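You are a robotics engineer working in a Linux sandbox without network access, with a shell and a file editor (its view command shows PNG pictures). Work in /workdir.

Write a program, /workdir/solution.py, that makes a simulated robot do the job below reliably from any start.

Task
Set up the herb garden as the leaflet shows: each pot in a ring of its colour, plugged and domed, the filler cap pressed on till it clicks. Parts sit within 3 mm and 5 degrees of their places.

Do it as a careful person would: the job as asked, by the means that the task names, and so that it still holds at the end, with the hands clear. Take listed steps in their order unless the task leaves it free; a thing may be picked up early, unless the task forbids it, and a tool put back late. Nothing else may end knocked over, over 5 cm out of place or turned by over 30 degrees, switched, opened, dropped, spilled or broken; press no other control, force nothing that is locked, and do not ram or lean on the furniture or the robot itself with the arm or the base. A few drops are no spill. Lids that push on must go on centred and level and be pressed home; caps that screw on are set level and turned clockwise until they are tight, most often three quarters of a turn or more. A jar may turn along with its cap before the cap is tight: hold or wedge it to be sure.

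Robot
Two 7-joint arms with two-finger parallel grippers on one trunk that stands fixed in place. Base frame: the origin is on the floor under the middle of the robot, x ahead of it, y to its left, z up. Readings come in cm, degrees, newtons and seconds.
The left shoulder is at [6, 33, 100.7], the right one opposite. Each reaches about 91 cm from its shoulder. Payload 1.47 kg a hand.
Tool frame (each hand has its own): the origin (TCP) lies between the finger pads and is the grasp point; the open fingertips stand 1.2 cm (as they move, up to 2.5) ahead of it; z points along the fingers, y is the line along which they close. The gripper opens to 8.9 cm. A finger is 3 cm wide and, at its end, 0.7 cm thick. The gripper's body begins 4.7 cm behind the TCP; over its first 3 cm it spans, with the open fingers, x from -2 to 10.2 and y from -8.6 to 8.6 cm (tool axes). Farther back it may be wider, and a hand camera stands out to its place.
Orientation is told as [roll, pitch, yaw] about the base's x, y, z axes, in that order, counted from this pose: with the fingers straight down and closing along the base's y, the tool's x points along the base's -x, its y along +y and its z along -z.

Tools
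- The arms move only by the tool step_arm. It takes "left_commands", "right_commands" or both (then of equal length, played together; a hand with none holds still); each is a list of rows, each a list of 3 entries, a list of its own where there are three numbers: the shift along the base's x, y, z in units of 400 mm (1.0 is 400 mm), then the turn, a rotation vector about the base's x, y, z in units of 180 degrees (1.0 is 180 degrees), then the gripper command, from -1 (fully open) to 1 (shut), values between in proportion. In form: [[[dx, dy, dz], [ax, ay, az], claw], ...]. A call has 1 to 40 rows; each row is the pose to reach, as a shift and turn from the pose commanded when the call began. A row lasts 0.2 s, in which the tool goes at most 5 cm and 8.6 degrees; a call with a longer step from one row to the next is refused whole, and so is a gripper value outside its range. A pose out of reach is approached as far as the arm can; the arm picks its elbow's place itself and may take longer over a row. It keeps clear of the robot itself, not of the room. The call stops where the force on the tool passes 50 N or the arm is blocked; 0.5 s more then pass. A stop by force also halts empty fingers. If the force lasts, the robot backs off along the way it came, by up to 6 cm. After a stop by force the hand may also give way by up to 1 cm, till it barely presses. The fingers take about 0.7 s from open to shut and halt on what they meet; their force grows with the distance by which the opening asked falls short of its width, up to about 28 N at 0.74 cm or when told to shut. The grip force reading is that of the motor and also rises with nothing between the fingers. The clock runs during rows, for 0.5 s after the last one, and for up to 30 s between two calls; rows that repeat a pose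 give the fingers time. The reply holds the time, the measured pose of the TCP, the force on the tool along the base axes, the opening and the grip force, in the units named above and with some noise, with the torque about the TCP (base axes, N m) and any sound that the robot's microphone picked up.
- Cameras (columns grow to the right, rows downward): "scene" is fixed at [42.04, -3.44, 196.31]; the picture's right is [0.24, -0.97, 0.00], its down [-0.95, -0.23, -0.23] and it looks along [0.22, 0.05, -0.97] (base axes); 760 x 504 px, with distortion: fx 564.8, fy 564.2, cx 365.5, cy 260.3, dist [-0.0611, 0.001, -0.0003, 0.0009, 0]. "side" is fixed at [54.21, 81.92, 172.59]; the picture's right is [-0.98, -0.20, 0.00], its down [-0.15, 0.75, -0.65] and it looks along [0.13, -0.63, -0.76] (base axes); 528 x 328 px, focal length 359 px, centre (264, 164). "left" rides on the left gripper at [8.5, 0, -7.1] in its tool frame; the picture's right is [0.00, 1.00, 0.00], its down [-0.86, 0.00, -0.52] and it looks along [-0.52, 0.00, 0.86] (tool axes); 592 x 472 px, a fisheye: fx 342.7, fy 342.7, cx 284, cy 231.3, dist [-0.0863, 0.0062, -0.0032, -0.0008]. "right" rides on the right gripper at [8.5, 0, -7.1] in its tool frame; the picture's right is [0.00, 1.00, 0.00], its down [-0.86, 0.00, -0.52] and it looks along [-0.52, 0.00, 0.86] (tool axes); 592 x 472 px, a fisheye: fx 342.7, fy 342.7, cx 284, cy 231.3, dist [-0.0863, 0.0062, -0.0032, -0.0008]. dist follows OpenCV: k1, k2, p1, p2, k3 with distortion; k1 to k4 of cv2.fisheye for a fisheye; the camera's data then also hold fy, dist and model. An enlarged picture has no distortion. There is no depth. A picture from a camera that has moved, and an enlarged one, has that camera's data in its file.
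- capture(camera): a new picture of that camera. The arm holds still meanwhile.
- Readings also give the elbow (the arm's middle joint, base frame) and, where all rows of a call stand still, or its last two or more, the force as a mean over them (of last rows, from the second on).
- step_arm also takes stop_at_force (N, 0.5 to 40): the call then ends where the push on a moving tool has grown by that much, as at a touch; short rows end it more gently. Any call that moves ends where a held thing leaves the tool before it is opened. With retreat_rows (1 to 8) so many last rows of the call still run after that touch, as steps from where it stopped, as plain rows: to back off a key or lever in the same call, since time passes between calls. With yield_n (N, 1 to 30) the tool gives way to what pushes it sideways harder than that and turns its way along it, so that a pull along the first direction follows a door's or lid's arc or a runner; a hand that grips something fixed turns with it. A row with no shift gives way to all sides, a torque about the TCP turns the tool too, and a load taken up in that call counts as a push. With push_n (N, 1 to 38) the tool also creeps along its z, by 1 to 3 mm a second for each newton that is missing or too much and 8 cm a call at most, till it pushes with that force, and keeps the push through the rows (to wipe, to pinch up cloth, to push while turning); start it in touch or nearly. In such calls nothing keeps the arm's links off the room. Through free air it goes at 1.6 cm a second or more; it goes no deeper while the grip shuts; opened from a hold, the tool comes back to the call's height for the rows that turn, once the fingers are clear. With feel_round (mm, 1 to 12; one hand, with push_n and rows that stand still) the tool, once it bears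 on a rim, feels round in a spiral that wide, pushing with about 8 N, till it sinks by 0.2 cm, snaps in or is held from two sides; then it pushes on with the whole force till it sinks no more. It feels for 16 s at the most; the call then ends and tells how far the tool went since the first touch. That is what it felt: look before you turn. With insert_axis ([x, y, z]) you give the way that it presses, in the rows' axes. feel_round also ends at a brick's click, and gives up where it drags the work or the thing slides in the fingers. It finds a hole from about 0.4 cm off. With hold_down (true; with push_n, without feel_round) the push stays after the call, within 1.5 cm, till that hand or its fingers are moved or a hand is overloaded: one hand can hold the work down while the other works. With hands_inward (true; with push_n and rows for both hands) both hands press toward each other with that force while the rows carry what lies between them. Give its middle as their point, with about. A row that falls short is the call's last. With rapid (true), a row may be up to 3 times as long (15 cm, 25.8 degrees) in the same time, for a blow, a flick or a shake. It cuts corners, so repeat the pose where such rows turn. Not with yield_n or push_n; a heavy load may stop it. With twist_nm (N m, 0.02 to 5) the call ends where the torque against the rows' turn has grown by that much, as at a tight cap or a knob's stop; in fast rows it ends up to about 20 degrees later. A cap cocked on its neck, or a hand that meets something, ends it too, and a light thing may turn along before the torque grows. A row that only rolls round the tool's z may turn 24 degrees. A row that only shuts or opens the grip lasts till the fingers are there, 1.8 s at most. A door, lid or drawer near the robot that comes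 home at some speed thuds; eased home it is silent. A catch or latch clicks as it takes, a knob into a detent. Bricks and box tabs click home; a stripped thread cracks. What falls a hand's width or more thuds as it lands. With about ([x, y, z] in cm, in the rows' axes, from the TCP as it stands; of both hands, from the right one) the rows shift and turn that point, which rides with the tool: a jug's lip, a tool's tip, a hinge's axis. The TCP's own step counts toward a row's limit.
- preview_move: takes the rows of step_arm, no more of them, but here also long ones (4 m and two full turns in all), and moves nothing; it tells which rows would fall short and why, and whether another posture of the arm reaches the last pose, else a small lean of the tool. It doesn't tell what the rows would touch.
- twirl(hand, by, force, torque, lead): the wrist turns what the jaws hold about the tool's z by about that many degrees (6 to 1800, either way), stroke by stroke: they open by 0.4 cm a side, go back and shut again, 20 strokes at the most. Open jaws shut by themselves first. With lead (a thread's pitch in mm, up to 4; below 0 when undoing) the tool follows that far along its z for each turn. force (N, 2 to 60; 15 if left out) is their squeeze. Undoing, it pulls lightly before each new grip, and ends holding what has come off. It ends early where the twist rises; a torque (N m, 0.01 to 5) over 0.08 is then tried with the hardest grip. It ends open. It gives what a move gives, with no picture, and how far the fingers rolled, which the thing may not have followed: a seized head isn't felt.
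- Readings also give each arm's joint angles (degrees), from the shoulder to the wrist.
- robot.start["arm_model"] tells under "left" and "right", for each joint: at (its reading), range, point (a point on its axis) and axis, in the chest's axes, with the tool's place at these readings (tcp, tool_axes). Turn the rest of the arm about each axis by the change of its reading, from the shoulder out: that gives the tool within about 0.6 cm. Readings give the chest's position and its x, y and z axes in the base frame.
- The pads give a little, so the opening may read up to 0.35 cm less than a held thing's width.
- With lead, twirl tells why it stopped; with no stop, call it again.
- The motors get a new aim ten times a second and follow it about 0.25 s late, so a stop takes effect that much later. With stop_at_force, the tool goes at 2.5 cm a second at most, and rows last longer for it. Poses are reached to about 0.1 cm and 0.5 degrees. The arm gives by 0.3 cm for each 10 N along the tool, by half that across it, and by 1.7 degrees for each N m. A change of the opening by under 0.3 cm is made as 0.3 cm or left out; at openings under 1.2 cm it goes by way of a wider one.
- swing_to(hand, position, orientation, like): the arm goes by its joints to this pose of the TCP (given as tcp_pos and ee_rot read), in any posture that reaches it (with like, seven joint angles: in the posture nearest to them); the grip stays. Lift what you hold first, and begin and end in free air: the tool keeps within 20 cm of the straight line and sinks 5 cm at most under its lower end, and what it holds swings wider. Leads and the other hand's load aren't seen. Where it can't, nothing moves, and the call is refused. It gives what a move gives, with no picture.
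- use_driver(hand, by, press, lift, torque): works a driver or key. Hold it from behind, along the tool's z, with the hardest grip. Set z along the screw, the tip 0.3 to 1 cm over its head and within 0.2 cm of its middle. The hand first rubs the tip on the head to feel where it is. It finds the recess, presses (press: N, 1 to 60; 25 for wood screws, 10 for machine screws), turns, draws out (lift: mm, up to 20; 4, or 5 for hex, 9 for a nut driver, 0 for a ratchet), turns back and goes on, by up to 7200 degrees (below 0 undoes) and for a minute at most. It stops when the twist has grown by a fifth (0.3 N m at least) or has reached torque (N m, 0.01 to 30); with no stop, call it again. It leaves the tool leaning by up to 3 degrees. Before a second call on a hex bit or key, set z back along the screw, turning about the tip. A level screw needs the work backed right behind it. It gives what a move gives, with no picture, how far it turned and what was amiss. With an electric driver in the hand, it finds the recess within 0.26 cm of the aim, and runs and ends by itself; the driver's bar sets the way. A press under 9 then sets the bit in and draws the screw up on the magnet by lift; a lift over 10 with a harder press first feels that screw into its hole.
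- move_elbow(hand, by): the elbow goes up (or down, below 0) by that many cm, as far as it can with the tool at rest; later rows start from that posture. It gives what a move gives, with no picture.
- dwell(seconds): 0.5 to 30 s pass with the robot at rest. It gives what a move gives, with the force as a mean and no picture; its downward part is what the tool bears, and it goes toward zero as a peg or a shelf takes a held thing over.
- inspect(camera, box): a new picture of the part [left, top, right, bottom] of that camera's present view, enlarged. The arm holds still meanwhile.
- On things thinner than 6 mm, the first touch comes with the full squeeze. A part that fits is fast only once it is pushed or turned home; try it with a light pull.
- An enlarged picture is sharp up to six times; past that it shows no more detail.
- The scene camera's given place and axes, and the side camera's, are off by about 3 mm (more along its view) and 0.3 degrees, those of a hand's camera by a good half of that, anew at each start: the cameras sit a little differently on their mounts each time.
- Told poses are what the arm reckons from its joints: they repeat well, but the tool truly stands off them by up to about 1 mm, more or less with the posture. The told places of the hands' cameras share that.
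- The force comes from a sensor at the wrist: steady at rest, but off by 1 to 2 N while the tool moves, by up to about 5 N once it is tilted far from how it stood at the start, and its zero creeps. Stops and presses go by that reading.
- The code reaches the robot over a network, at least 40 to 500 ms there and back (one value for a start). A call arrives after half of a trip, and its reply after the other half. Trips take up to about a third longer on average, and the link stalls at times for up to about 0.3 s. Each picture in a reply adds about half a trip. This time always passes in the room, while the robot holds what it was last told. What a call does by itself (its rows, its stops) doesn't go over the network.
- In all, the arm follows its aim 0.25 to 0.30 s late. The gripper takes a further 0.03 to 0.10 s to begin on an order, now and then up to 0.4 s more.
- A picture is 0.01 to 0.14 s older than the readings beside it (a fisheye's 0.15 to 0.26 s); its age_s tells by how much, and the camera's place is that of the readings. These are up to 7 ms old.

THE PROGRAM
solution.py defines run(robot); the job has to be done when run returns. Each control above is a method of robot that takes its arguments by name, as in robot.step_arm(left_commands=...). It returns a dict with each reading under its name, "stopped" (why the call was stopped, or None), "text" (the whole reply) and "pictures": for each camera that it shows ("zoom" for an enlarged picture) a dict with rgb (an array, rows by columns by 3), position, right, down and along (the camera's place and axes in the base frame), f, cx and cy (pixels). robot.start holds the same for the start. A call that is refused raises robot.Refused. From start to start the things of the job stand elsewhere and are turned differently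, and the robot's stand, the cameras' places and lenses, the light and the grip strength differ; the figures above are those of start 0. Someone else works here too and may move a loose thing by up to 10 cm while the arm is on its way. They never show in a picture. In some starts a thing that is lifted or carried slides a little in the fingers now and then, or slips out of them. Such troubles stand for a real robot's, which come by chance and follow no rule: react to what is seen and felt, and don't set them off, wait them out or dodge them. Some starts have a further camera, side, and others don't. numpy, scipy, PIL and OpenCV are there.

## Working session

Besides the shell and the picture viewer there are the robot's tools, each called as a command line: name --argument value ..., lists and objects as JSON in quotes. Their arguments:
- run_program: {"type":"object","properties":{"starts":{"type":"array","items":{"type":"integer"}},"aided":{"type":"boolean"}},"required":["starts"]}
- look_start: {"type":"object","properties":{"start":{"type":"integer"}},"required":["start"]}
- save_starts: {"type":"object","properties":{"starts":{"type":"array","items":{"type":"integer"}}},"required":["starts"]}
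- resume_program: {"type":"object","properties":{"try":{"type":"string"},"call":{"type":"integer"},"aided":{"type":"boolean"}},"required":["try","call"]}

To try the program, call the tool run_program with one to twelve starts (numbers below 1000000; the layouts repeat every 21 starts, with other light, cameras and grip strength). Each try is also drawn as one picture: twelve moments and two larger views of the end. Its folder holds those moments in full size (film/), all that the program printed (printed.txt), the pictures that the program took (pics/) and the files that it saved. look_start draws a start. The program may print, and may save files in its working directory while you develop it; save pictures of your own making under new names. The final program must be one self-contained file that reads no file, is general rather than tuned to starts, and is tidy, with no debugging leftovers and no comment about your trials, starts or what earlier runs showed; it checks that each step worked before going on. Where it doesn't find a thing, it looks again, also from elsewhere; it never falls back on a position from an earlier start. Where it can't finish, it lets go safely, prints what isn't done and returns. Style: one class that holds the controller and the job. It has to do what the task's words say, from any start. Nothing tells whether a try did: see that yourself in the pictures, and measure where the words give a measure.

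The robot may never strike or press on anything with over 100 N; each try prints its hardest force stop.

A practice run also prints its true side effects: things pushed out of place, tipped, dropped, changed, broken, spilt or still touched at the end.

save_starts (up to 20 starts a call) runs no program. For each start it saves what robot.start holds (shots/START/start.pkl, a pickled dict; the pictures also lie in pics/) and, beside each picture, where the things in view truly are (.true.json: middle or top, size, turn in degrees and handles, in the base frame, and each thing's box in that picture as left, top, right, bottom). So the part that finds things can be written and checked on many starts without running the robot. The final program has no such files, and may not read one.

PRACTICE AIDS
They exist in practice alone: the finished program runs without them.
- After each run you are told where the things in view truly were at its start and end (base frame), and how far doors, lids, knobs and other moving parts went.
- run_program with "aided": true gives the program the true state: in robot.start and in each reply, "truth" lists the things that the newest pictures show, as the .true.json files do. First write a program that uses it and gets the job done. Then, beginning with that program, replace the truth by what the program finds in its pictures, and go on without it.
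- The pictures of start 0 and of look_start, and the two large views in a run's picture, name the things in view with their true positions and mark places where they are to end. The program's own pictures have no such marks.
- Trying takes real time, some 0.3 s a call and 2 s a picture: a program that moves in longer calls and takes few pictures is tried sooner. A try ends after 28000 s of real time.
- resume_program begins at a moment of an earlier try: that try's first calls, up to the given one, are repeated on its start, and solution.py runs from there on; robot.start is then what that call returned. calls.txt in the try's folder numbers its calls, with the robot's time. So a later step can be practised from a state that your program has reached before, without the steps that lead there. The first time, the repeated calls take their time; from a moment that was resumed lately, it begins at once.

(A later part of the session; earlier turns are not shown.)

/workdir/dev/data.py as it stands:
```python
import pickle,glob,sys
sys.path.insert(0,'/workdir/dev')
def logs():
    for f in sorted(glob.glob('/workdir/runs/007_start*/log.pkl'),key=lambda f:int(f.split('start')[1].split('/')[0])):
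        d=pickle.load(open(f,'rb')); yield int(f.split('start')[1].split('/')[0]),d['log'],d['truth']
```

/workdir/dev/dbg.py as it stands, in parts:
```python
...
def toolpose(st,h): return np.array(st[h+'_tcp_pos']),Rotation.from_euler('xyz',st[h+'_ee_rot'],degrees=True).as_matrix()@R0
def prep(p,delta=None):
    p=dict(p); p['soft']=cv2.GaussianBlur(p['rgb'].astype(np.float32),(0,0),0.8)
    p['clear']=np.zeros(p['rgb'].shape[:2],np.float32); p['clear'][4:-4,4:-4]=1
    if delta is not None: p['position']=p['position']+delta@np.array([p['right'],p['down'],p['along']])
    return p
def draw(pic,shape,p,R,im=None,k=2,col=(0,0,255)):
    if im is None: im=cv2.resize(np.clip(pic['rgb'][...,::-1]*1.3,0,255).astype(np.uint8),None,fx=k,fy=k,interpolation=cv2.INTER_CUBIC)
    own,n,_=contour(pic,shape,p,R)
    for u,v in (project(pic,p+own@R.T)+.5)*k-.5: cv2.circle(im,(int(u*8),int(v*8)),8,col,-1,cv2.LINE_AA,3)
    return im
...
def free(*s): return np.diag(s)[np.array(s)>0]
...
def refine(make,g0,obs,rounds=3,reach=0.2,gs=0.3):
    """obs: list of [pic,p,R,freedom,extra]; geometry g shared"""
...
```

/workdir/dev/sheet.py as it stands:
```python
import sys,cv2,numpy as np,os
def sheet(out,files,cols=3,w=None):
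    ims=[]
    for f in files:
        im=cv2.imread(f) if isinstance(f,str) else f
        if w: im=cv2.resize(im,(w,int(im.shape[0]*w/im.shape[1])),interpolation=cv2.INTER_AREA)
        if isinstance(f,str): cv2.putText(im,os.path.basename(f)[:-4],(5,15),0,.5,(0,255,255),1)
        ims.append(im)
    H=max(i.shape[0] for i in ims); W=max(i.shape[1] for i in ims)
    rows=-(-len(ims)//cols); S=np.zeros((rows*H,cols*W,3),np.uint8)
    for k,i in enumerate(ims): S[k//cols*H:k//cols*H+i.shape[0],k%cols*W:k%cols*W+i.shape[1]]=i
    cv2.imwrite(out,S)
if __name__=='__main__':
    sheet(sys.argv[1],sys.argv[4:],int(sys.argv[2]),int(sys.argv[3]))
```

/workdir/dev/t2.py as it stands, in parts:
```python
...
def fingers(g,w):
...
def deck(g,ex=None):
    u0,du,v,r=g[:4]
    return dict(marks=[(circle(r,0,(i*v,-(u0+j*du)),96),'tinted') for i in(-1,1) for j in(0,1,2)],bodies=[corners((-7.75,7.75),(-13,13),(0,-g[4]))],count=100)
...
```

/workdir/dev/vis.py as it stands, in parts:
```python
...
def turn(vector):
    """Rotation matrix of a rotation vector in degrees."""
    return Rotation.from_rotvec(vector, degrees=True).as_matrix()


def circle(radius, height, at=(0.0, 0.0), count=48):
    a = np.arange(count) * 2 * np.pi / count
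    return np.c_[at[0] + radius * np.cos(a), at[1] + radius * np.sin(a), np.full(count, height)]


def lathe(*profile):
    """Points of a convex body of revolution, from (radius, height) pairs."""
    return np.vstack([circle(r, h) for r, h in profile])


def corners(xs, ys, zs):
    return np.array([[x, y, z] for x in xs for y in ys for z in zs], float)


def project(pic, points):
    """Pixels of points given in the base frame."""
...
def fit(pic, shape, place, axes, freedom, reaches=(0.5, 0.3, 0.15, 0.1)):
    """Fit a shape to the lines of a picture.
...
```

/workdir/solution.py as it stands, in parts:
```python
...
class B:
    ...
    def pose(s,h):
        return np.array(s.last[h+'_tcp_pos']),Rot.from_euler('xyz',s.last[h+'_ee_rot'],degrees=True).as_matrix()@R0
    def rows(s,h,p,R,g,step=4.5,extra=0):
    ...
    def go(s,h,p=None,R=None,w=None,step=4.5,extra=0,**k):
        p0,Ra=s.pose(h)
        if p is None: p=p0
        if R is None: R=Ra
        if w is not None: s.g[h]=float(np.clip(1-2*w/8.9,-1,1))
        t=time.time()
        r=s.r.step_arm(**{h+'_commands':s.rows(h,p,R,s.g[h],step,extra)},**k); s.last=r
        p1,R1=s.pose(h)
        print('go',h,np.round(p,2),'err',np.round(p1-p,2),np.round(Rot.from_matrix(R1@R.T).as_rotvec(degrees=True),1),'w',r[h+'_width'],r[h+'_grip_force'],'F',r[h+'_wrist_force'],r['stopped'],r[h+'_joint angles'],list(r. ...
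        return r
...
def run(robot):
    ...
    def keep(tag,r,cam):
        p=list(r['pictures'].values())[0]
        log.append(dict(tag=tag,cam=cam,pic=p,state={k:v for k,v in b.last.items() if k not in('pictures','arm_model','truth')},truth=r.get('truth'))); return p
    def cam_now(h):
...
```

View /workdir/v/a.png

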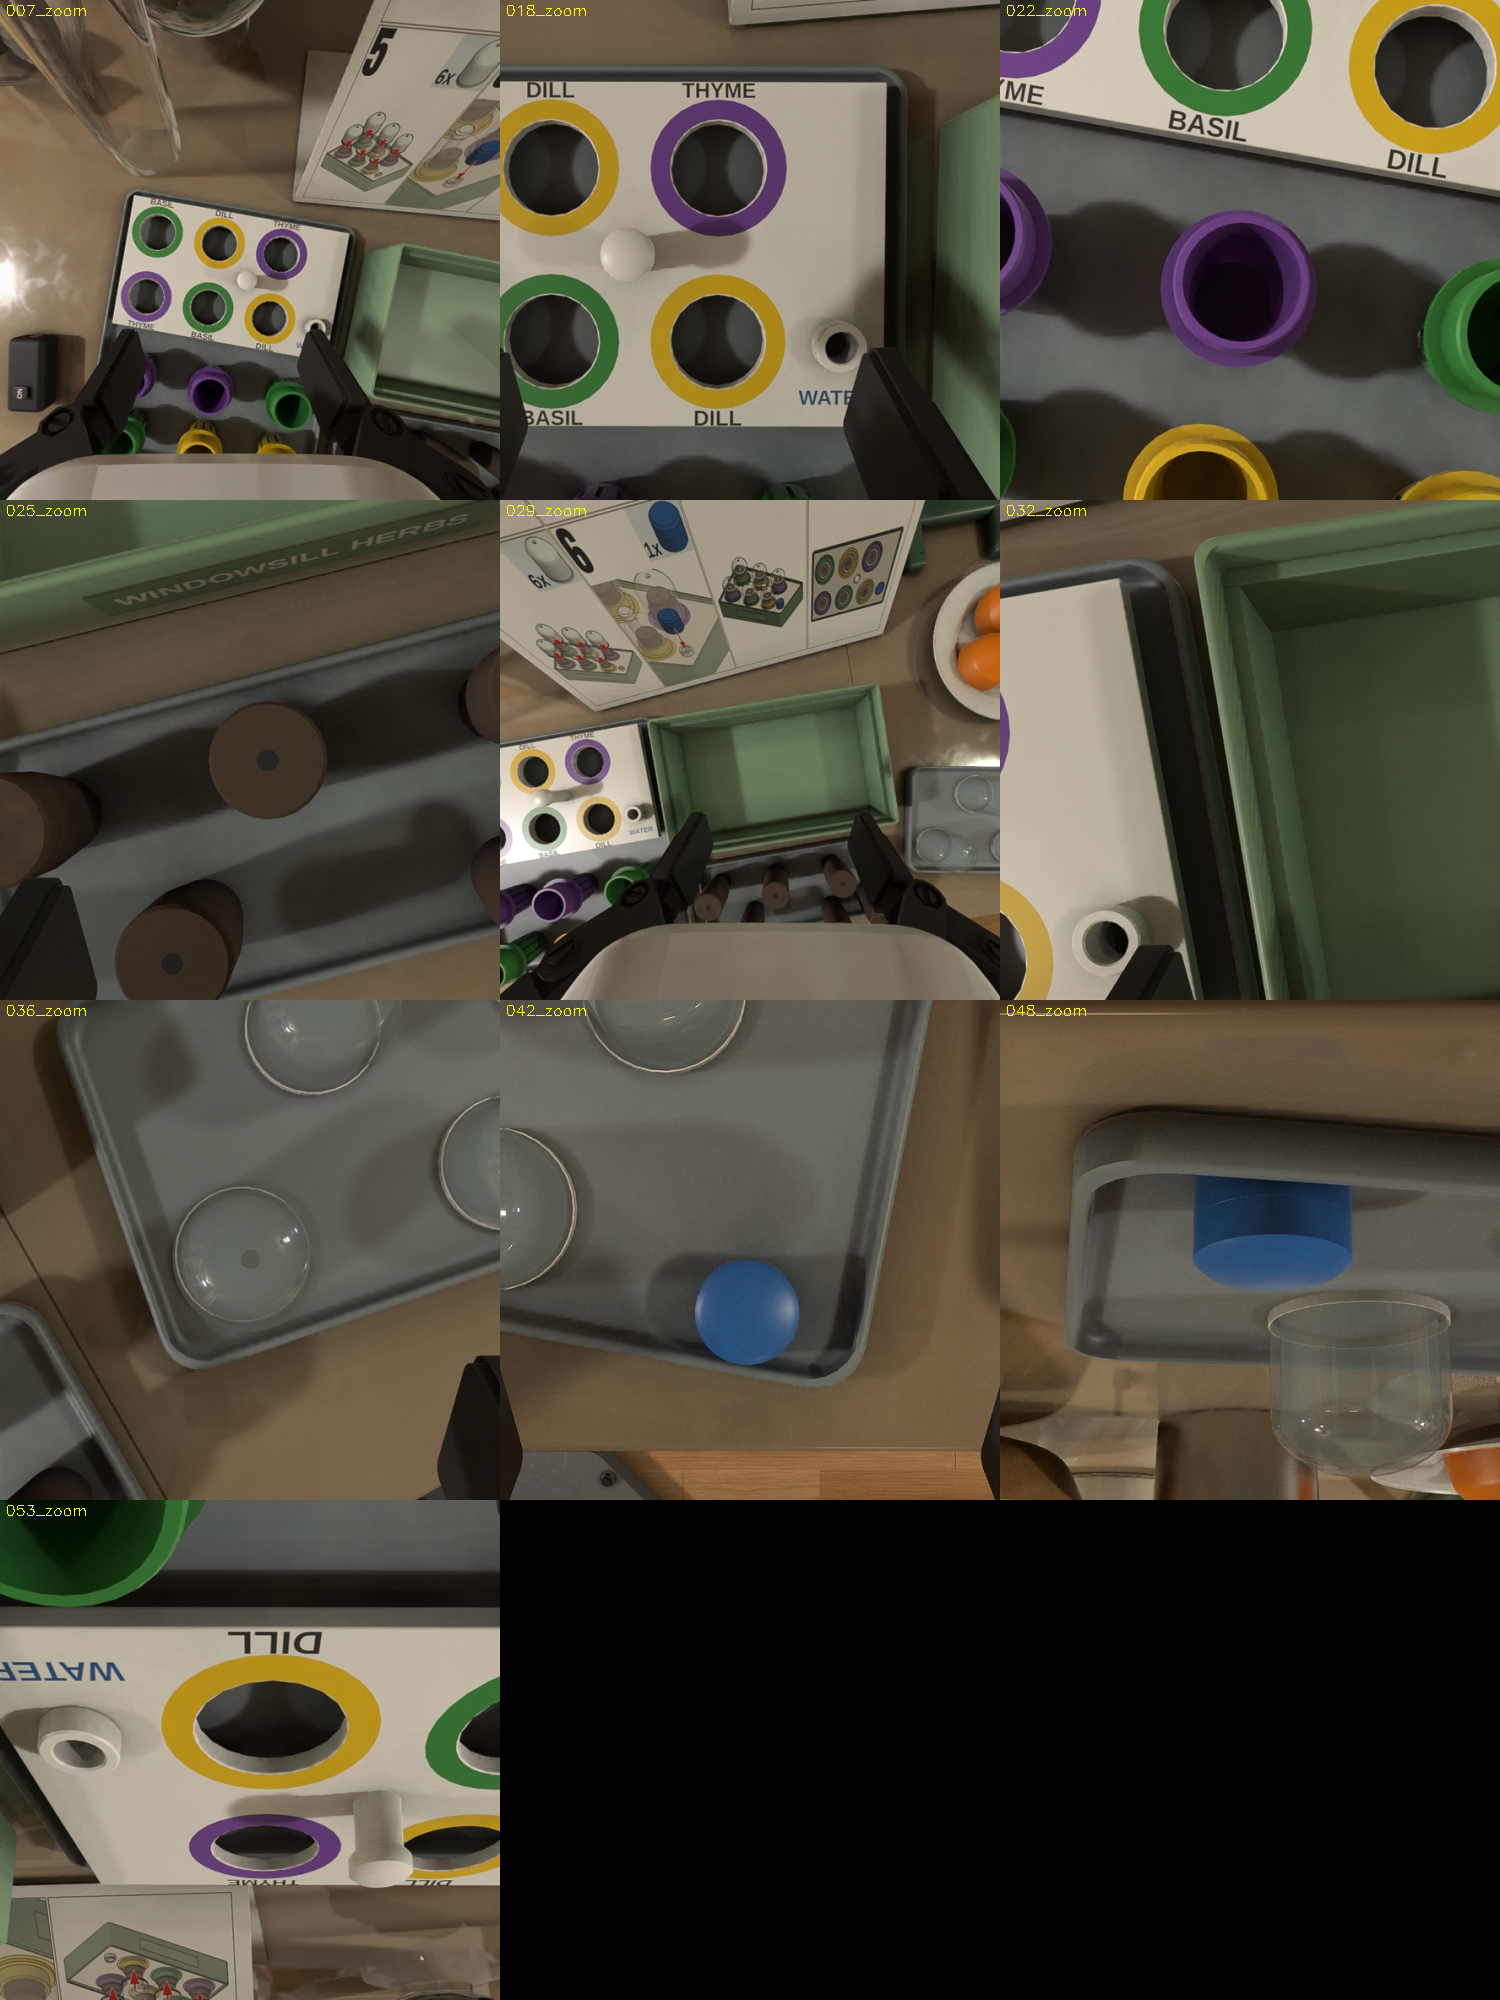

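```bash
cd /workdir && cat > dev/t3.py <<'EOF'
from dbg import *
from t2 import fingers
import pickle
GF=[1.12,1.446,1.229,1.565,.726,.3,.233]
def cal(log,cam):
    e=[e for e in log if e['tag']=='fingers' and e['cam']==cam][0]
    pic=prep(e['pic']); p,R=toolpose(e['state'],cam); v=project(pic,p+R@[0,4.4,-.9])[1]; pic['clear'][int(v):]=0
    p2,R2,m=fit(pic,fingers(GF,e['state'][cam+'_width']),p,R,free(.5,.5,.5,0,0,0),(0.7,0.5,.3,.15,.1))
    return np.array([pic['right'],pic['down'],pic['along']])@(p-p2)
def mask(pic,st,cam):
    p,R=toolpose(st,cam); w=st[cam+'_width']
    for s in(-1,1):
        P=corners((-1.7,1.7),(s*(w/2-.15),s*(w/2+1.5)),(1.4,-3)); h=cv2.convexHull(project(pic,p+P@R.T).astype(np.float32)); cv2.fillConvexPoly(pic['clear'],h.astype(np.int32),0)
    return pic
def pot(g,ex=None):
    rc,ri,rf,hf=g
    return dict(marks=[(circle(rc,4.3),'edge'),(circle(ri,4.3),'edge'),(circle(rf,hf),'edge')])
def plug(g,ex=None):
    return dict(bodies=[lathe((g[0],0),(g[1],2.6),(g[1],5.1))],marks=[(circle(g[2],5.1,count=16),'dark')])
def dome(g,ex=None):
    return dict(marks=[(circle(g[0],g[1]),'bright'),(circle(g[2],g[3],count=16),'dark')])
def cap(g,ex=None):
    return dict(bodies=[lathe((g[0],0),(g[0],g[1]))],marks=[(circle(g[0],g[1]),'edge')])
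if __name__=='__main__':
    O={k:[] for k in('pot','plug','dome','cap')}
    for s,log,T in logs():
        d={c:cal(log,c) for c in('left','right')}; print(s,np.round(d['left'],2),np.round(d['right'],2))
        for e in log:
            if e['tag'] in('pot','plug','dome'):
                pic=mask(prep(e['pic'],d[e['cam']]),e['state'],e['cam'])
                for t in T:
                    if {'pot':'net pot','plug':'plug','dome':'dome'}[e['tag']] in t['name']:
                        c=np.array([*t['centre'][:2],t['foot_top_z'][0]]); uv=project(pic,c+[0,0,3])
                        if np.abs(uv-296).max()<(110 if e['tag']=='pot' else 250): O[e['tag']].append([pic,c,np.eye(3),free(.2,.2,.02,0,0,0),s])
    for k,mk,g0 in(('pot',pot,[2.15,1.85,2.6,3.1]),('plug',plug,[1.33,1.65,.3]),('dome',dome,[2.56,.2,.35,4.6])):
        print(k,len(O[k])); g=refine(mk,g0,O[k],4,gs=.15)
        E=[]
        for pic,c,R,fr,s in O[k]:
            p,R2,m=fit(pic,mk(g),c,R,free(.5,.5,.02,0,0,0)); q,_,_=fit(pic,mk(g),c,R,free(.5,.5,.5,0,0,0)); E.append([*(p-c)[:2],q[2]-c[2],m])
        E=np.array(E); print('mean',E.mean(0).round(3),'sd',E.std(0).round(3),'min match',E[:,3].min())
    print([ (t['name'],t['size'],t['foot_top_z']) for t in T])
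EOF
cd dev && time python3 t3.py
```

```text
7 [-0.08 -0.01  0.03] [-0.   -0.06  0.17]
8 [0.08 0.01 0.1 ] [ 0.23 -0.02  0.13]
9 [ 0.07 -0.    0.44] [-0.01 -0.02 -0.41]
10 [ 0.19 -0.13 -0.02] [0.22 0.03 0.05]
14 [-0.14 -0.01 -0.14] [-0.07  0.04 -0.1 ]
15 [ 0.12  0.07 -0.08] [ 0.16 -0.09 -0.07]
17 [ 0.06  0.13 -0.32] [ 0.15  0.04 -0.05]
18 [ 0.1   0.01 -0.14] [-0.29  0.02  0.11]
pot 24
[2.133 1.83  2.603 2.983] match 0.837
[2.124 1.829 2.6   3.004] match 0.867
[2.118 1.829 2.587 3.101] match 0.897
[2.116 1.829 2.585 3.115] match 0.915
mean [0.002 0.017 0.002 0.93 ] sd [0.033 0.062 0.041 0.028] min match 0.875
plug 48
[1.31  1.631 0.291] match 0.936
[1.304 1.629 0.291] match 0.975
[1.305 1.628 0.291] match 0.975
[1.305 1.628 0.29 ] match 0.976
mean [0.009 0.014 0.001 0.976] sd [0.055 0.05  0.044 0.024] min match 0.915155827999115
dome 34
[2.568 0.234 0.3   4.53 ] match 0.666
[2.567 0.25  0.292 4.511] match 0.769
[2.568 0.254 0.293 4.511] match 0.777
[2.567 0.256 0.293 4.511] match 0.776
mean [ 0.023  0.029 -0.006  0.776] sd [0.062 0.075 0.06  0.094] min match 0.5774474143981934
[('herb garden tank', [27.0, 16.5, 5.5], [76.0, 81.5]), ('pot deck', [26.0, 15.5, 3.4], [77.6, 81.0]), ('green net pot', [5.2, 5.2, 4.3], [76.4, 80.7]), ('peat plug', [3.3, 3.3, 5.1], [76.4, 81.5]), ('grow dome', [5.2, 5.2, 4.6], [76.4, 80.9]), ('yellow net pot', [5.2, 5.2, 4.3], [76.4, 80.7]), ('peat plug', [3.3, 3.3, 5.1], [76.4, 81.5]), ('grow dome', [5.2, 5.2, 4.6], [76.4, 80.9]), ('purple net pot', [5.2, 5.2, 4.3], [76.4, 80.7]), ('peat plug', [3.3, 3.3, 5.1], [76.4, 81.5]), ('grow dome', [5.2, 5.2, 4.6], [76.4, 80.9]), ('purple net pot', [5.2, 5.2, 4.3], [76.4, 80.7]), ('peat plug', [3.3, 3.3, 5.1], [76.0, 81.1]), ('grow dome', [5.2, 5.2, 4.6], [76.4, 80.9]), ('green net pot', [5.2, 5.2, 4.3],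 [76.4, 80.7]), ('peat plug', [3.3, 3.3, 5.1], [76.4, 81.5])]
real	0m5.413s
user	0m5.105s
sys	0m0.338s
```

```bash
cd /workdir && cat > dev/t4.py <<'EOF'
from t3 import *
from t2 import deck
L=pickle.load(open('/workdir/runs/006_start2/log.pkl','rb'))
Z=[(st,r) for st,r in L if 'zoom' in r.get('pictures',{})]
print(len(Z))
def bp(pic,u,v,z):
    d=pic['along']+pic['right']*(u-pic['cx'])/pic['f']+pic['down']*(v-pic['cy'])/pic['f']; return pic['position']+d*(z-pic['position'][2])/d[2]
k=592/500
# cap
p7=prep(Z[7][1]['pictures']['zoom']); p8=prep(Z[8][1]['pictures']['zoom'])
c=bp(p7,247*k,312*k,78.3); c[2]=76.4; print(c)
def cap2(g,ex): return dict(marks=[(circle(g[0],g[1],(g[2],g[3])),'edge')])
g=refine(cap2,[1.5,1.9,0,0],[[p7,c,np.eye(3),free(.02,.02,.02,0,0,0),0],[p8,c,np.eye(3),free(.02,.02,.02,0,0,0),0]],6,reach=.4,gs=.5)
ims=[draw(p,cap2(g,0),c,np.eye(3),k=1) for p in(p7,p8)]
# deck details
GD=[-9.5,7.5,3.9,3,.5]
obs=[]
T=pickle.load(open('/workdir/shots/2/start.pkl','rb'))
for i in(0,1,9):
    pic=prep(Z[i][1]['pictures']['zoom']); t=[t for t in Z[i][1]['truth'] if 'deck' in t['name']][0]
    p,R,m=fit(pic,deck(GD),np.array([*t['centre'][:2],78.1]),turn([0,0,t['yaw']+90]),free(.5,.5,.5,.3,.3,1)); print(p,t['centre'],m)
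    obs.append([pic,p,R,free(.01,.01,.01,0,0,0),0])
def det(g,ex): 
    ku,kr,kh,nu,nv,nr,nh,ni,hr=g
    return dict(marks=[(circle(kr,kh,(0,-ku),32),'edge'),(circle(nr,nh,(nv,-nu),32),'edge'),(circle(ni,nh,(nv,-nu),32),'dark')]+[(circle(hr,0,(i*3.9,9.5-j*7.5),32),'edge') for i in(-1,1) for j in(0,1,2)])
g=refine(det,[1.75,1.05,2.9,10.7,-3.9,1.05,.9,.75,2.1],obs,6,reach=.15,gs=.3)
ims+=[draw(o[0],det(g,0),o[1],o[2],k=1) for o in obs[1:]]
sheet('../v/a.png',ims,2)
EOF
cd dev && time python3 t4.py
```

```text
10
[ 55.10268744 -31.94147521  76.4       ]
[ 1.534  1.909 -0.017  0.037] match 0.637
[ 1.536  1.909 -0.016  0.049] match 0.647
[ 1.536  1.91  -0.015  0.052] match 0.638
[ 1.536  1.91  -0.015  0.053] match 0.633
[ 1.534  1.91  -0.013  0.024] match 0.634
[ 1.533  1.911 -0.013  0.017] match 0.628
[78.02476656 47.86989385 78.09770259] [78.2, 48.0, 79.3] 0.9695615768432617
[78.04995055 47.93048066 78.18597254] [78.2, 48.0, 79.3] 0.9622166156768799
[78.16792047 48.02976014 78.49380925] [78.2, 48.0, 79.3] 0.8547801971435547
[ 1.751  1.045  2.843 10.703 -3.946  1.058  0.905  0.715  2.105] match 0.556
[ 1.751  1.046  2.772 10.717 -3.977  1.068  0.88   0.695  2.108] match 0.594
[ 1.748  1.048  2.703 10.734 -3.996  1.073  0.832  0.691  2.11 ] match 0.641
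[ 1.745  1.051  2.662 10.747 -4.007  1.079  0.783  0.692  2.112] match 0.666
[ 1.746  1.051  2.657 10.754 -4.01   1.088  0.765  0.69   2.111] match 0.709
[ 1.748  1.051  2.652 10.758 -4.01   1.096  0.757  0.687  2.11 ] match 0.723
real	0m1.206s
user	0m1.189s
sys	0m0.119s
```

View /workdir/v/a.png

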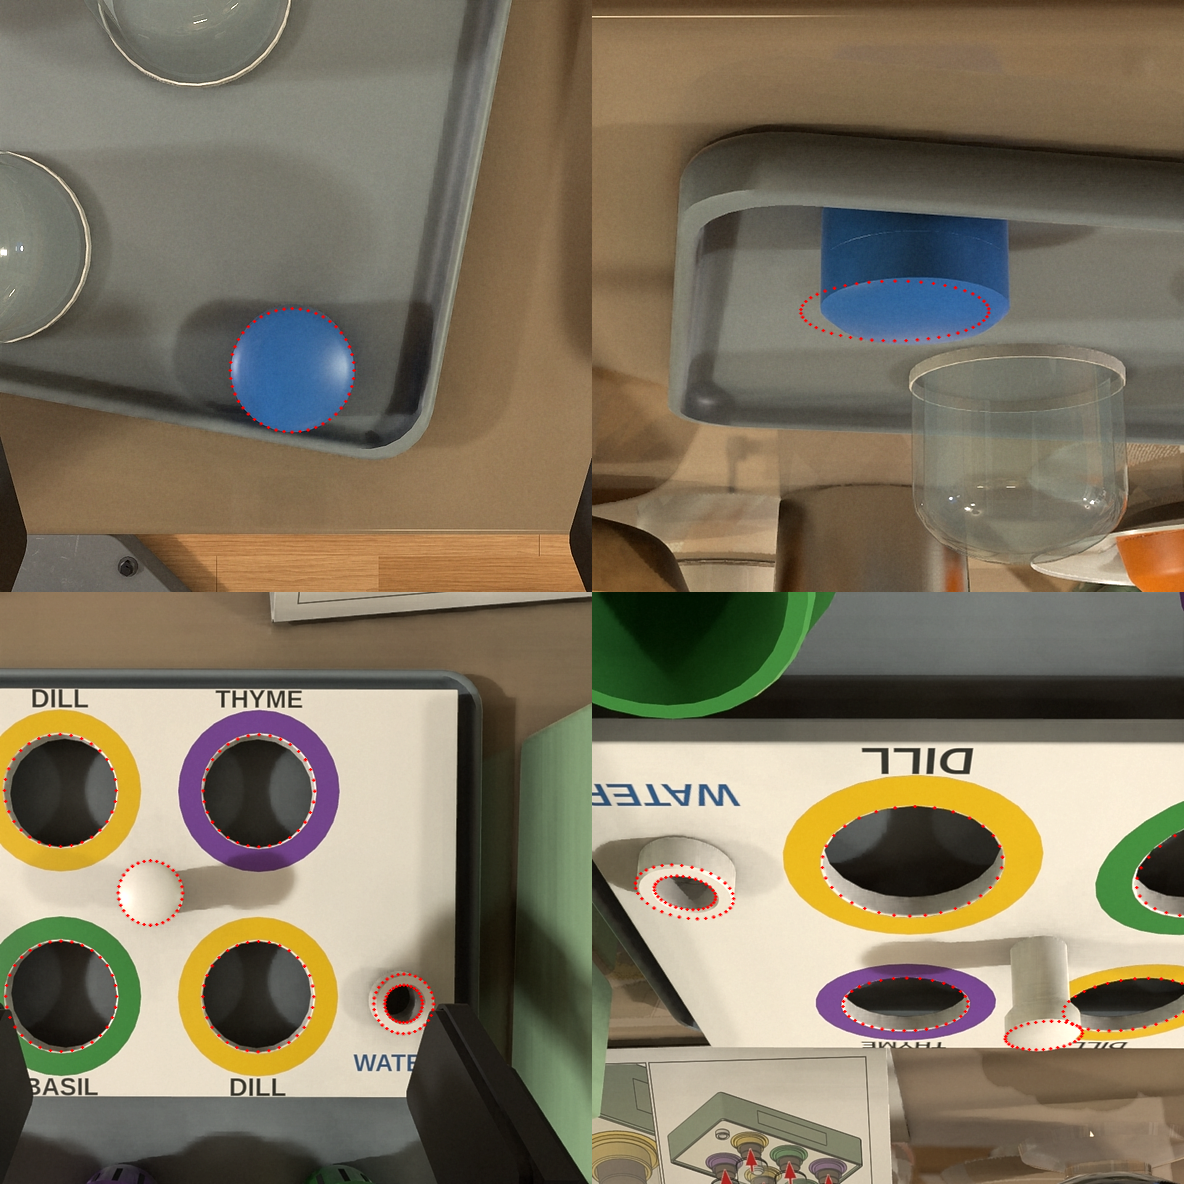

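```bash
cd /workdir
cat > dev/aided.py <<'EOF'
import pickle
import numpy as np
from scipy.spatial.transform import Rotation
UP=np.array([0,0,1.])
R0=np.diag([-1.,1,-1])
SH={'left':np.array([6,33,100.7]),'right':np.array([6,-33,100.7])}
def turn(v): return Rotation.from_rotvec(v,degrees=True).as_matrix()
def rotvec(M): return Rotation.from_matrix(M).as_rotvec(degrees=True)
def tool(az,tilt):
    az,t=np.radians([az,tilt]); h=np.array([np.cos(az),np.sin(az),0])
    z=h*np.sin(t)-UP*np.cos(t); x=h*np.cos(t)+UP*np.sin(t)
    return np.c_[x,np.cross(z,x),z]
def tip(w): return np.interp(w,[3.2,4.3,5.2,7,8.9],[2.35,2.3,2.15,1.8,1.2])
def radial(h,c): return np.degrees(np.arctan2(c[1]-SH[h][1],c[0]-6))
def slack(h,p,R):
    d=(SH[h]-(p-24.7*R[:,2]))@R
    return 64.87-np.hypot(d[2],np.hypot(d[0],d[1])-7.6)
def block(xs,ys,zs,step):
    g=[np.linspace(a,b,max(2,int(np.ceil(abs(b-a)/step))+1)) for a,b in(xs,ys,zs)]
    P=np.stack(np.meshgrid(*g,indexing='ij'),-1)
    keep=np.ones(P.shape[:3],bool); keep[1:-1,1:-1,1:-1]=False
    return P[keep]
def hand_points(w):
    t=tip(w); h=w/2
    f=np.vstack([block((-1.5,1.5),(h,h+.73),(t-3.9,t-.1),.5),block((-.8,.8),(h+.73,h+1.3),(t-3.9,t-.8),.5),block((-1,1),(h+.5,h+1.9),(t-5.1,t-3.9),.7),block((-1.2,1.2),(h+1.9,h+3.4),(t-6.5,t-5.3),1),block((-1.2,1.2),(h+3.4,min(h+4.8,8.6)),(t-8,t-6.5),1)])
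    return np.vstack([f,f*[1,-1,1],block((-2,2.7),(-5.2,5.2),(-9,-4.7),1.5),block((-5.9,-3.3),(-3,3),(-12.2,-8.2),1.5),block((6,11),(-2.5,2.5),(-10,-6),2)])
def clearance(P,obs):
    if not len(obs): return 9
    obs=np.array(obs); a=np.linalg.norm(P[:,None,:2]-obs[:,:2],axis=2)-obs[:,2]+obs[:,4]; b=P[:,2:]-obs[:,3]+obs[:,4]
    return (np.hypot(np.maximum(a,0),np.maximum(b,0))+np.minimum(np.maximum(a,b),0)-obs[:,4]).min()
KIND={'pot':dict(w=4.25,r=2.6,h=4.3,low=3.25,round=.6,open=5.9),'plug':dict(w=3.26,r=1.65,h=5.1,low=4.1,round=0,open=4.9),'dome':dict(w=5.06,r=2.58,h=4.55,low=1.3,round=1.5,open=6.5),'cap':dict(w=3.06,r=1.53,h=1.9,low=.35,round=0,open=4.4),'deck':dict(w=2.1,r=1.05,h=2.7,low=.7,round=0,open=4.5)}
def grip_pose(kind,foot,az,tilt,lead):
    k=KIND[kind]; R=tool(az,tilt)
    corner=R@[-1.25,0,tip(k['w'])-.3]-.3*UP
    return foot+k['low']*UP-lead*tool(az,0)[:,0]-corner,R
def project(pic,P):
    d=np.asarray(P,float)-pic['position']; x,y,z=d@pic['right'],d@pic['down'],d@pic['along']; k=pic['dist']
    r=np.hypot(x,y)+1e-12; t=np.arctan2(r,z); td=t*(1+k[0]*t**2+k[1]*t**4+k[2]*t**6+k[3]*t**8)
    return np.stack([pic['f']*x/r*td+pic['cx'],pic['fy']*y/r*td+pic['cy']],-1)
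class Job:
    def __init__(s,robot):
        s.r=robot; s.last=robot.start; s.g={'left':-1.,'right':-1.}; s.aim={h:s.pose(h) for h in SH}; s.log=[]; s.truth=robot.start['truth']; s.home=set()
    def pose(s,h): return np.array(s.last[h+'_tcp_pos']),Rotation.from_euler('xyz',s.last[h+'_ee_rot'],degrees=True).as_matrix()@R0
    def note(s,tag,h,r):
        p,R=s.pose(h); a,Ra=s.aim[h]
        print(tag,h[0],np.round(a,2),'err',np.round(p-a,2),np.round(rotvec(R@Ra.T),1),'w',r[h+'_width'],r[h+'_grip_force'],'F',r[h+'_wrist_force'],np.round(r[h+'_joint angles']).astype(int),'t',r['clock'],r['stopped'] or '',r.get('sound') or '')
        if r['stopped']: print('   TEXT',r['text'][:400].replace('\n',' | '))
    def go(s,tag,h,p=None,R=None,w=None,step=4.5,extra=0,**k):
        p0,Ra=s.aim[h]; p=p0 if p is None else np.array(p,float); R=Ra if R is None else R
        if w is not None: s.g[h]=float(np.clip(1-2*w/8.9,-1,1))
        d=p-p0; rv=rotvec(R@Ra.T); n=int(max(1,np.ceil(np.linalg.norm(d)/step),np.ceil(np.linalg.norm(rv)/8)))
        r=s.last=s.r.step_arm(**{h+'_commands':[[list(d*min(i,n)/n/40),list(rv*min(i,n)/n/180),s.g[h]] for i in range(1,n+1+extra)]},**k)
        s.aim[h]=(p,R); s.note(tag,h,r)
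        if r['stopped']: s.aim[h]=s.pose(h)
        return r
    def swing(s,h,p,R):
        like=[radial(h,p)*(-1 if h=='left' else 1),20,0,110,0,30,0]
        r=s.last=s.r.swing_to(hand=h,position=[float(x) for x in p],orientation=[float(x) for x in Rotation.from_matrix(R@R0).as_euler('xyz',degrees=True)],like=like); s.aim[h]=(np.array(p,float),R); s.note('swing',h,r)
    def travel(s,tag,h,p,R,z,**k):
        a=s.aim[h][0]
        if a[2]<z-.2: s.go(tag+'^',h,[a[0],a[1],z])
        s.go(tag+'>',h,[p[0],p[1],max(z,p[2])],R,**k)
        if p[2]<z: s.go(tag+'v',h,p,R,extra=1)
    def park(s,h):
        if h in s.home: return
        c=np.array([34,62 if h=='left' else -62,108]); a=s.aim[h][0]
        if a[2]<100: s.go('up',h,[a[0]-4,a[1],102])
        s.swing(h,c,tool(radial(h,c),30)); s.home.add(h)
    def use(s,h):
        s.park('left' if h=='right' else 'right'); s.home.discard(h)
    def cam_now(s,h):
        st=s.r.start; p=dict(st['pictures'][h]); Ra=Rotation.from_euler('xyz',st[h+'_ee_rot'],degrees=True).as_matrix()@R0
        pb,Rb=s.pose(h); M=Rb@Ra.T; p['position']=pb+M@(p['position']-st[h+'_tcp_pos'])
        for k in('right','down','along'): p[k]=M@p[k]
        return p
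    def zoom(s,tag,h,P,**info):
        uv=project(s.cam_now(h),P); lo=np.maximum(uv.min(0),0); hi=np.minimum(uv.max(0),[592,472])
        return s.keep(tag,h,s.r.inspect(camera=h,box=[int(lo[0]),int(lo[1]),int(hi[0]),int(hi[1])]),**info)
    def keep(s,tag,h,r,**info):
        s.log.append(dict(tag=tag,cam=h,pic=list(r['pictures'].values())[0],state={k:v for k,v in s.last.items() if k not in('pictures','arm_model','truth')},truth=r.get('truth'),**info)); s.truth=r['truth']; return r
    def near(s,name,c,truth=None):
        T=[t for t in (truth or s.truth) if name in t['name']]
        return min(T,key=lambda t:np.linalg.norm(np.array(t['centre'][:2])-c[:2])) if T else None
    def show(s,tag,name,c):
        t=s.near(name,c); print('   ==',tag,None if t is None else (t['name'],np.round(np.array(t['centre'][:2])-c[:2],2),round(t['foot_top_z'][0]-c[2],2),t['foot_top_z'],t.get('tilt'),t.get('yaw'))); return t
    def obstacles(s,skip=None):
        return [[*q['at'][:2],KIND[q['kind']]['r'],q['at'][2]+KIND[q['kind']]['h'],KIND[q['kind']]['round']] for q in s.parts if q is not skip]+s.fixed
    def plan(s,q,goal,hands=('left','right')):
        kind=q['kind']; k=KIND[kind]; best=None
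        for h in hands:
            for tilt in(20,25,30,35,40,45,50,55):
              for lead in((.4,1.) if kind in('cap','dome') else (.3,)):
                cost=abs(tilt-30)*.02+lead*.2+(0 if h==hands[0] else .3); azs=[]
                for foot,w in((q['at'],k['open']),(goal,k['w']+.7)):
                    obs=[o for o in s.obstacles(q) if .9<np.hypot(*(o[:2]-foot[:2]))<18]; P=hand_points(w); c=(1e9,0,0)
                    for off in range(-40,41,10):
                        az=radial(h,foot)+off; p,R=grip_pose(kind,foot,az,tilt,lead)
                        if min(slack(h,p,R),slack(h,[p[0],p[1],96],R))<.8: continue
                        cl=clearance(p+P@R.T,obs); c=min(c,(abs(off)*.01+max(0,.7-cl)*4,az,cl))
                    cost+=c[0]; azs.append(c[1:])
                if best is None or cost<best[0]: best=(cost,h,tilt,lead,azs)
        print('PLAN',kind,np.round(q['at'],1),np.round(goal,1),best[1:4],round(best[0],2),np.round(best[4],2).tolist()); return best
    def sq(s,c,h): return [[c[0]+i*h,c[1]+j*h,c[2]] for i in(-1,1) for j in(-1,1)]
    def transfer(s,q,goal,plan):
        _,h,tilt,lead,((a0,_),(a1,_))=plan; kind=q['kind']; k=KIND[kind]; s.use(h); name=q['name']
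        p,R=grip_pose(kind,q['at'],a0,tilt,lead)
        s.travel('to',h,p+6*UP,R,96,w=k['open'])
        s.zoom('hover',h,s.sq(q['at']+k['h']*UP,7),kind=kind)
        t=s.show('hover',name,q['at'])
        if t and np.linalg.norm(np.array(t['centre'][:2])-q['at'][:2])<11:
            if np.linalg.norm(np.array(t['centre'][:2])-q['at'][:2])>.5: print('!!! MOVED')
            q['at']=np.array([*t['centre'][:2],t['foot_top_z'][0]])
        p,R=grip_pose(kind,q['at'],a0,tilt,lead)
        s.go('pre',h,p+3*UP); s.go('down',h,p,step=1,stop_at_force=6)
        s.go('grip',h,w=k['w']-.45)
        pm,Rm=s.pose(h); rel=(q['at']-pm)@Rm
        s.go('lift',h,p+3*UP,step=1.5)
        t=s.near(name,q['at'],s.last['truth']); print('   == lifted',t and (t['centre'],t['foot_top_z'],t.get('tilt')))
        p,R=grip_pose(kind,goal,a1,tilt,lead); up={'pot':4,'plug':5.2,'dome':3.4,'cap':2,'deck':2}[kind]
        s.travel('carry',h,p+up*UP,R,p[2]-goal[2]+s.top+1.5)
        pm,Rm=s.pose(h); foot=pm+Rm@rel
        s.zoom('held',h,s.sq(goal+(k['h']+up)*UP*.5,8),kind=kind,foot=foot,goal=goal)
        t=s.show('held',name,foot)
        s.go('in',h,p-.4*UP,step=.4,stop_at_force=4)
        print('   == stop dz',round(s.pose(h)[0][2]-p[2],2))
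        if kind=='cap':
            s.zoom('set',h,s.sq(goal,6),kind=kind); s.show('set',name,goal)
        s.go('open',h,w=k['w']+.7)
        s.go('away',h,s.aim[h][0]+6*UP,step=2,extra=1)
        s.zoom('placed',h,s.sq(goal+2*UP,8),kind=kind,goal=goal)
        t=s.show('placed',name,goal); q['at']=np.array([*t['centre'][:2],t['foot_top_z'][0]]) if t else goal
        return h,a1,tilt
    def run(s):
        for h in SH:
            s.park(h); s.go('still',h,extra=1); p,R=s.pose(h); s.zoom('fingers',h,[p+R@[x,y,z] for x in(-2,2) for y in(-5.5,5.5) for z in(-2,2)])
        s.keep('scene','scene',s.r.capture(camera='scene')); T=list(s.truth)
        tank=s.near('tank',np.zeros(3)); deck=s.near('deck',np.zeros(3))
        cam=s.log[-1]['pic']
        for y in(-45,-30,0,30):
            c=np.array([tank['centre'][0]-16,tank['centre'][1]+y,78])-cam['position']; u,v=cam['f']*(c@cam['right'])/(c@cam['along'])+cam['cx'],cam['f']*(c@cam['down'])/(c@cam['along'])+cam['cy']
            s.keep('tile','scene',s.r.inspect(camera='scene',box=[int(max(0,u-90)),int(max(0,v-75)),int(min(760,u+90)),int(min(504,v+75))]))
            T+=[t for t in s.truth if not any(t['name']==o['name'] and np.linalg.norm(np.subtract(t['centre'],o['centre']))<1 for o in T)]
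        s.parts=[dict(name=t['name'],kind=k,at=np.array([*t['centre'][:2],t['foot_top_z'][0]])) for t in T for k,n in(('pot','net pot'),('plug','plug'),('dome','dome'),('cap','cap')) if n in t['name']]
        print(len(s.parts),[t for t in T if 'cap' in t['name']])
        s.fixed=[]
        # deck
        h='left'; s.use(h); Rd=turn([0,0,deck['yaw']+90]); Rt=turn([0,0,tank['yaw']+90])
        knob=np.array([*deck['centre'][:2],78.3])+Rd@[0,-1.75,0]; goal=np.array([*tank['centre'][:2],81.5])+Rt@[0,-1.75,0]
        az=-8; az1=az+tank['yaw']-deck['yaw']
        for tilt in range(20,60,3):
            if min(slack(h,grip_pose('deck',f+dz*UP,a,tilt,.8)[0],tool(a,tilt)) for f,a in((knob,az),(goal,az1)) for dz in(0,6))>.8: break
        p,R=grip_pose('deck',knob,az,tilt,.8); print('deck tilt',tilt)
        s.travel('to',h,p+9*UP,R,98,w=4.5); s.zoom('deck',h,[knob+[i*8,j*13+1.75,0] for i in(-1,1) for j in(-1,1)]); s.show('deck','deck',knob)
        s.go('pre',h,p+3*UP); s.go('down',h,p,step=1,stop_at_force=6); s.go('grip',h,w=1.2)
        s.go('lift',h,p+6*UP,step=1,extra=1); s.keep('deckup',h,s.r.capture(camera=h)); s.show('deck up','deck',knob)
        p,R=grip_pose('deck',goal,az1,tilt,.8)
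        s.go('carry',h,p+2.8*UP,R,step=3,extra=1); s.keep('deckover',h,s.r.capture(camera=h)); s.zoom('deckover',h,[goal+[i*9,j*14+1.75,0] for i in(-1,1) for j in(-1,1)]); s.show('deck over','deck',np.array([*tank['centre'][:2],81.5]))
        s.go('in',h,p-1.2*UP,step=.4,stop_at_force=5); print('   == stop dz',s.pose(h)[0][2]-p[2])
        s.go('open',h,w=4.); s.go('away',h,s.aim[h][0]+9*UP,step=2,extra=1); s.zoom('seated',h,[goal+[i*9,j*14+1.75,0] for i in(-1,1) for j in(-1,1)])
        d=s.show('deck seated','deck',np.array([*tank['centre'][:2],81.5])); s.show('tank','tank',np.array(tank['centre']))
        top=d['foot_top_z'][1]-2.7; Rd=turn([0,0,d['yaw']+90]); on=lambda u,v:np.array([*d['centre'][:2],top])+Rd@[v,-u,0]
        s.fixed=[[*on(1.75,0)[:2],1.05,top+2.7,0]]+[[*on(u,v)[:2],1.5,81.5,0] for u in np.arange(-12,12.1,2) for v in(-6.75,6.75)]; s.top=top+2.7
        slots=[(on(u,v),c) for v,cs in((3.9,('green','yellow','purple')),(-3.9,('purple','green','yellow'))) for u,c in zip((-9.5,-2,5.5),cs)]
        for kind,dz in(('pot',-2.8),('plug',-2.5),('dome',.3)):
            if kind=='dome': s.top=top+4.9
            for at,c in slots:
                C=[q for q in s.parts if q['kind']==kind and not q.get('done') and (kind!='pot' or c in q['name'])]
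                if not C: continue
                q=max(C,key=lambda q:q['at'][1]); goal=at+dz*UP; plan=s.plan(q,goal)
                if plan[0]>1e6:
                    spot=s.spot.copy(); s.transfer(q,spot,s.plan(q,spot)); plan=s.plan(q,goal)
                if kind=='plug' and abs(q['at'][1]-tank['centre'][1])<4: s.spot=q['at'].copy()
                s.transfer(q,goal,plan); q['done']=True
        C=[q for q in s.parts if q['kind']=='cap']
        if C:
            q=C[0]; goal=on(10.75,-4)+.1*UP; h,az,tilt=s.transfer(q,goal,s.plan(q,goal))
            s.go('shut',h,w=0); R=tool(az,tilt); p=q['at']+1.9*UP-(R@[-1.25,0,2.05]-.3*UP)
            s.go('pre',h,p+.8*UP,R); s.go('touch',h,p-1.2*UP,step=.2,stop_at_force=3)
            for i in range(7):
                r=s.go('press',h,s.aim[h][0]-.2*UP,extra=1); print(r['text'].replace('\n',' | ')[-200:]); print({k:v for k,v in r.items() if 'sound' in k})
                if 'click' in r['text'] or r[h+'_wrist_force'][2]>38: break
            s.go('away',h,s.aim[h][0]+7*UP,w=6,extra=1); s.zoom('pressed',h,s.sq(goal,7)); s.show('pressed','cap',goal)
        for h in SH: s.park(h)
        s.keep('end','scene',s.r.capture(camera='scene'))
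def run(robot):
    j=Job(robot)
    try: j.run()
    finally: pickle.dump(dict(log=j.log),open('log.pkl','wb'))
EOF
cp dev/aided.py solution.py
```

```text
(no output)
```

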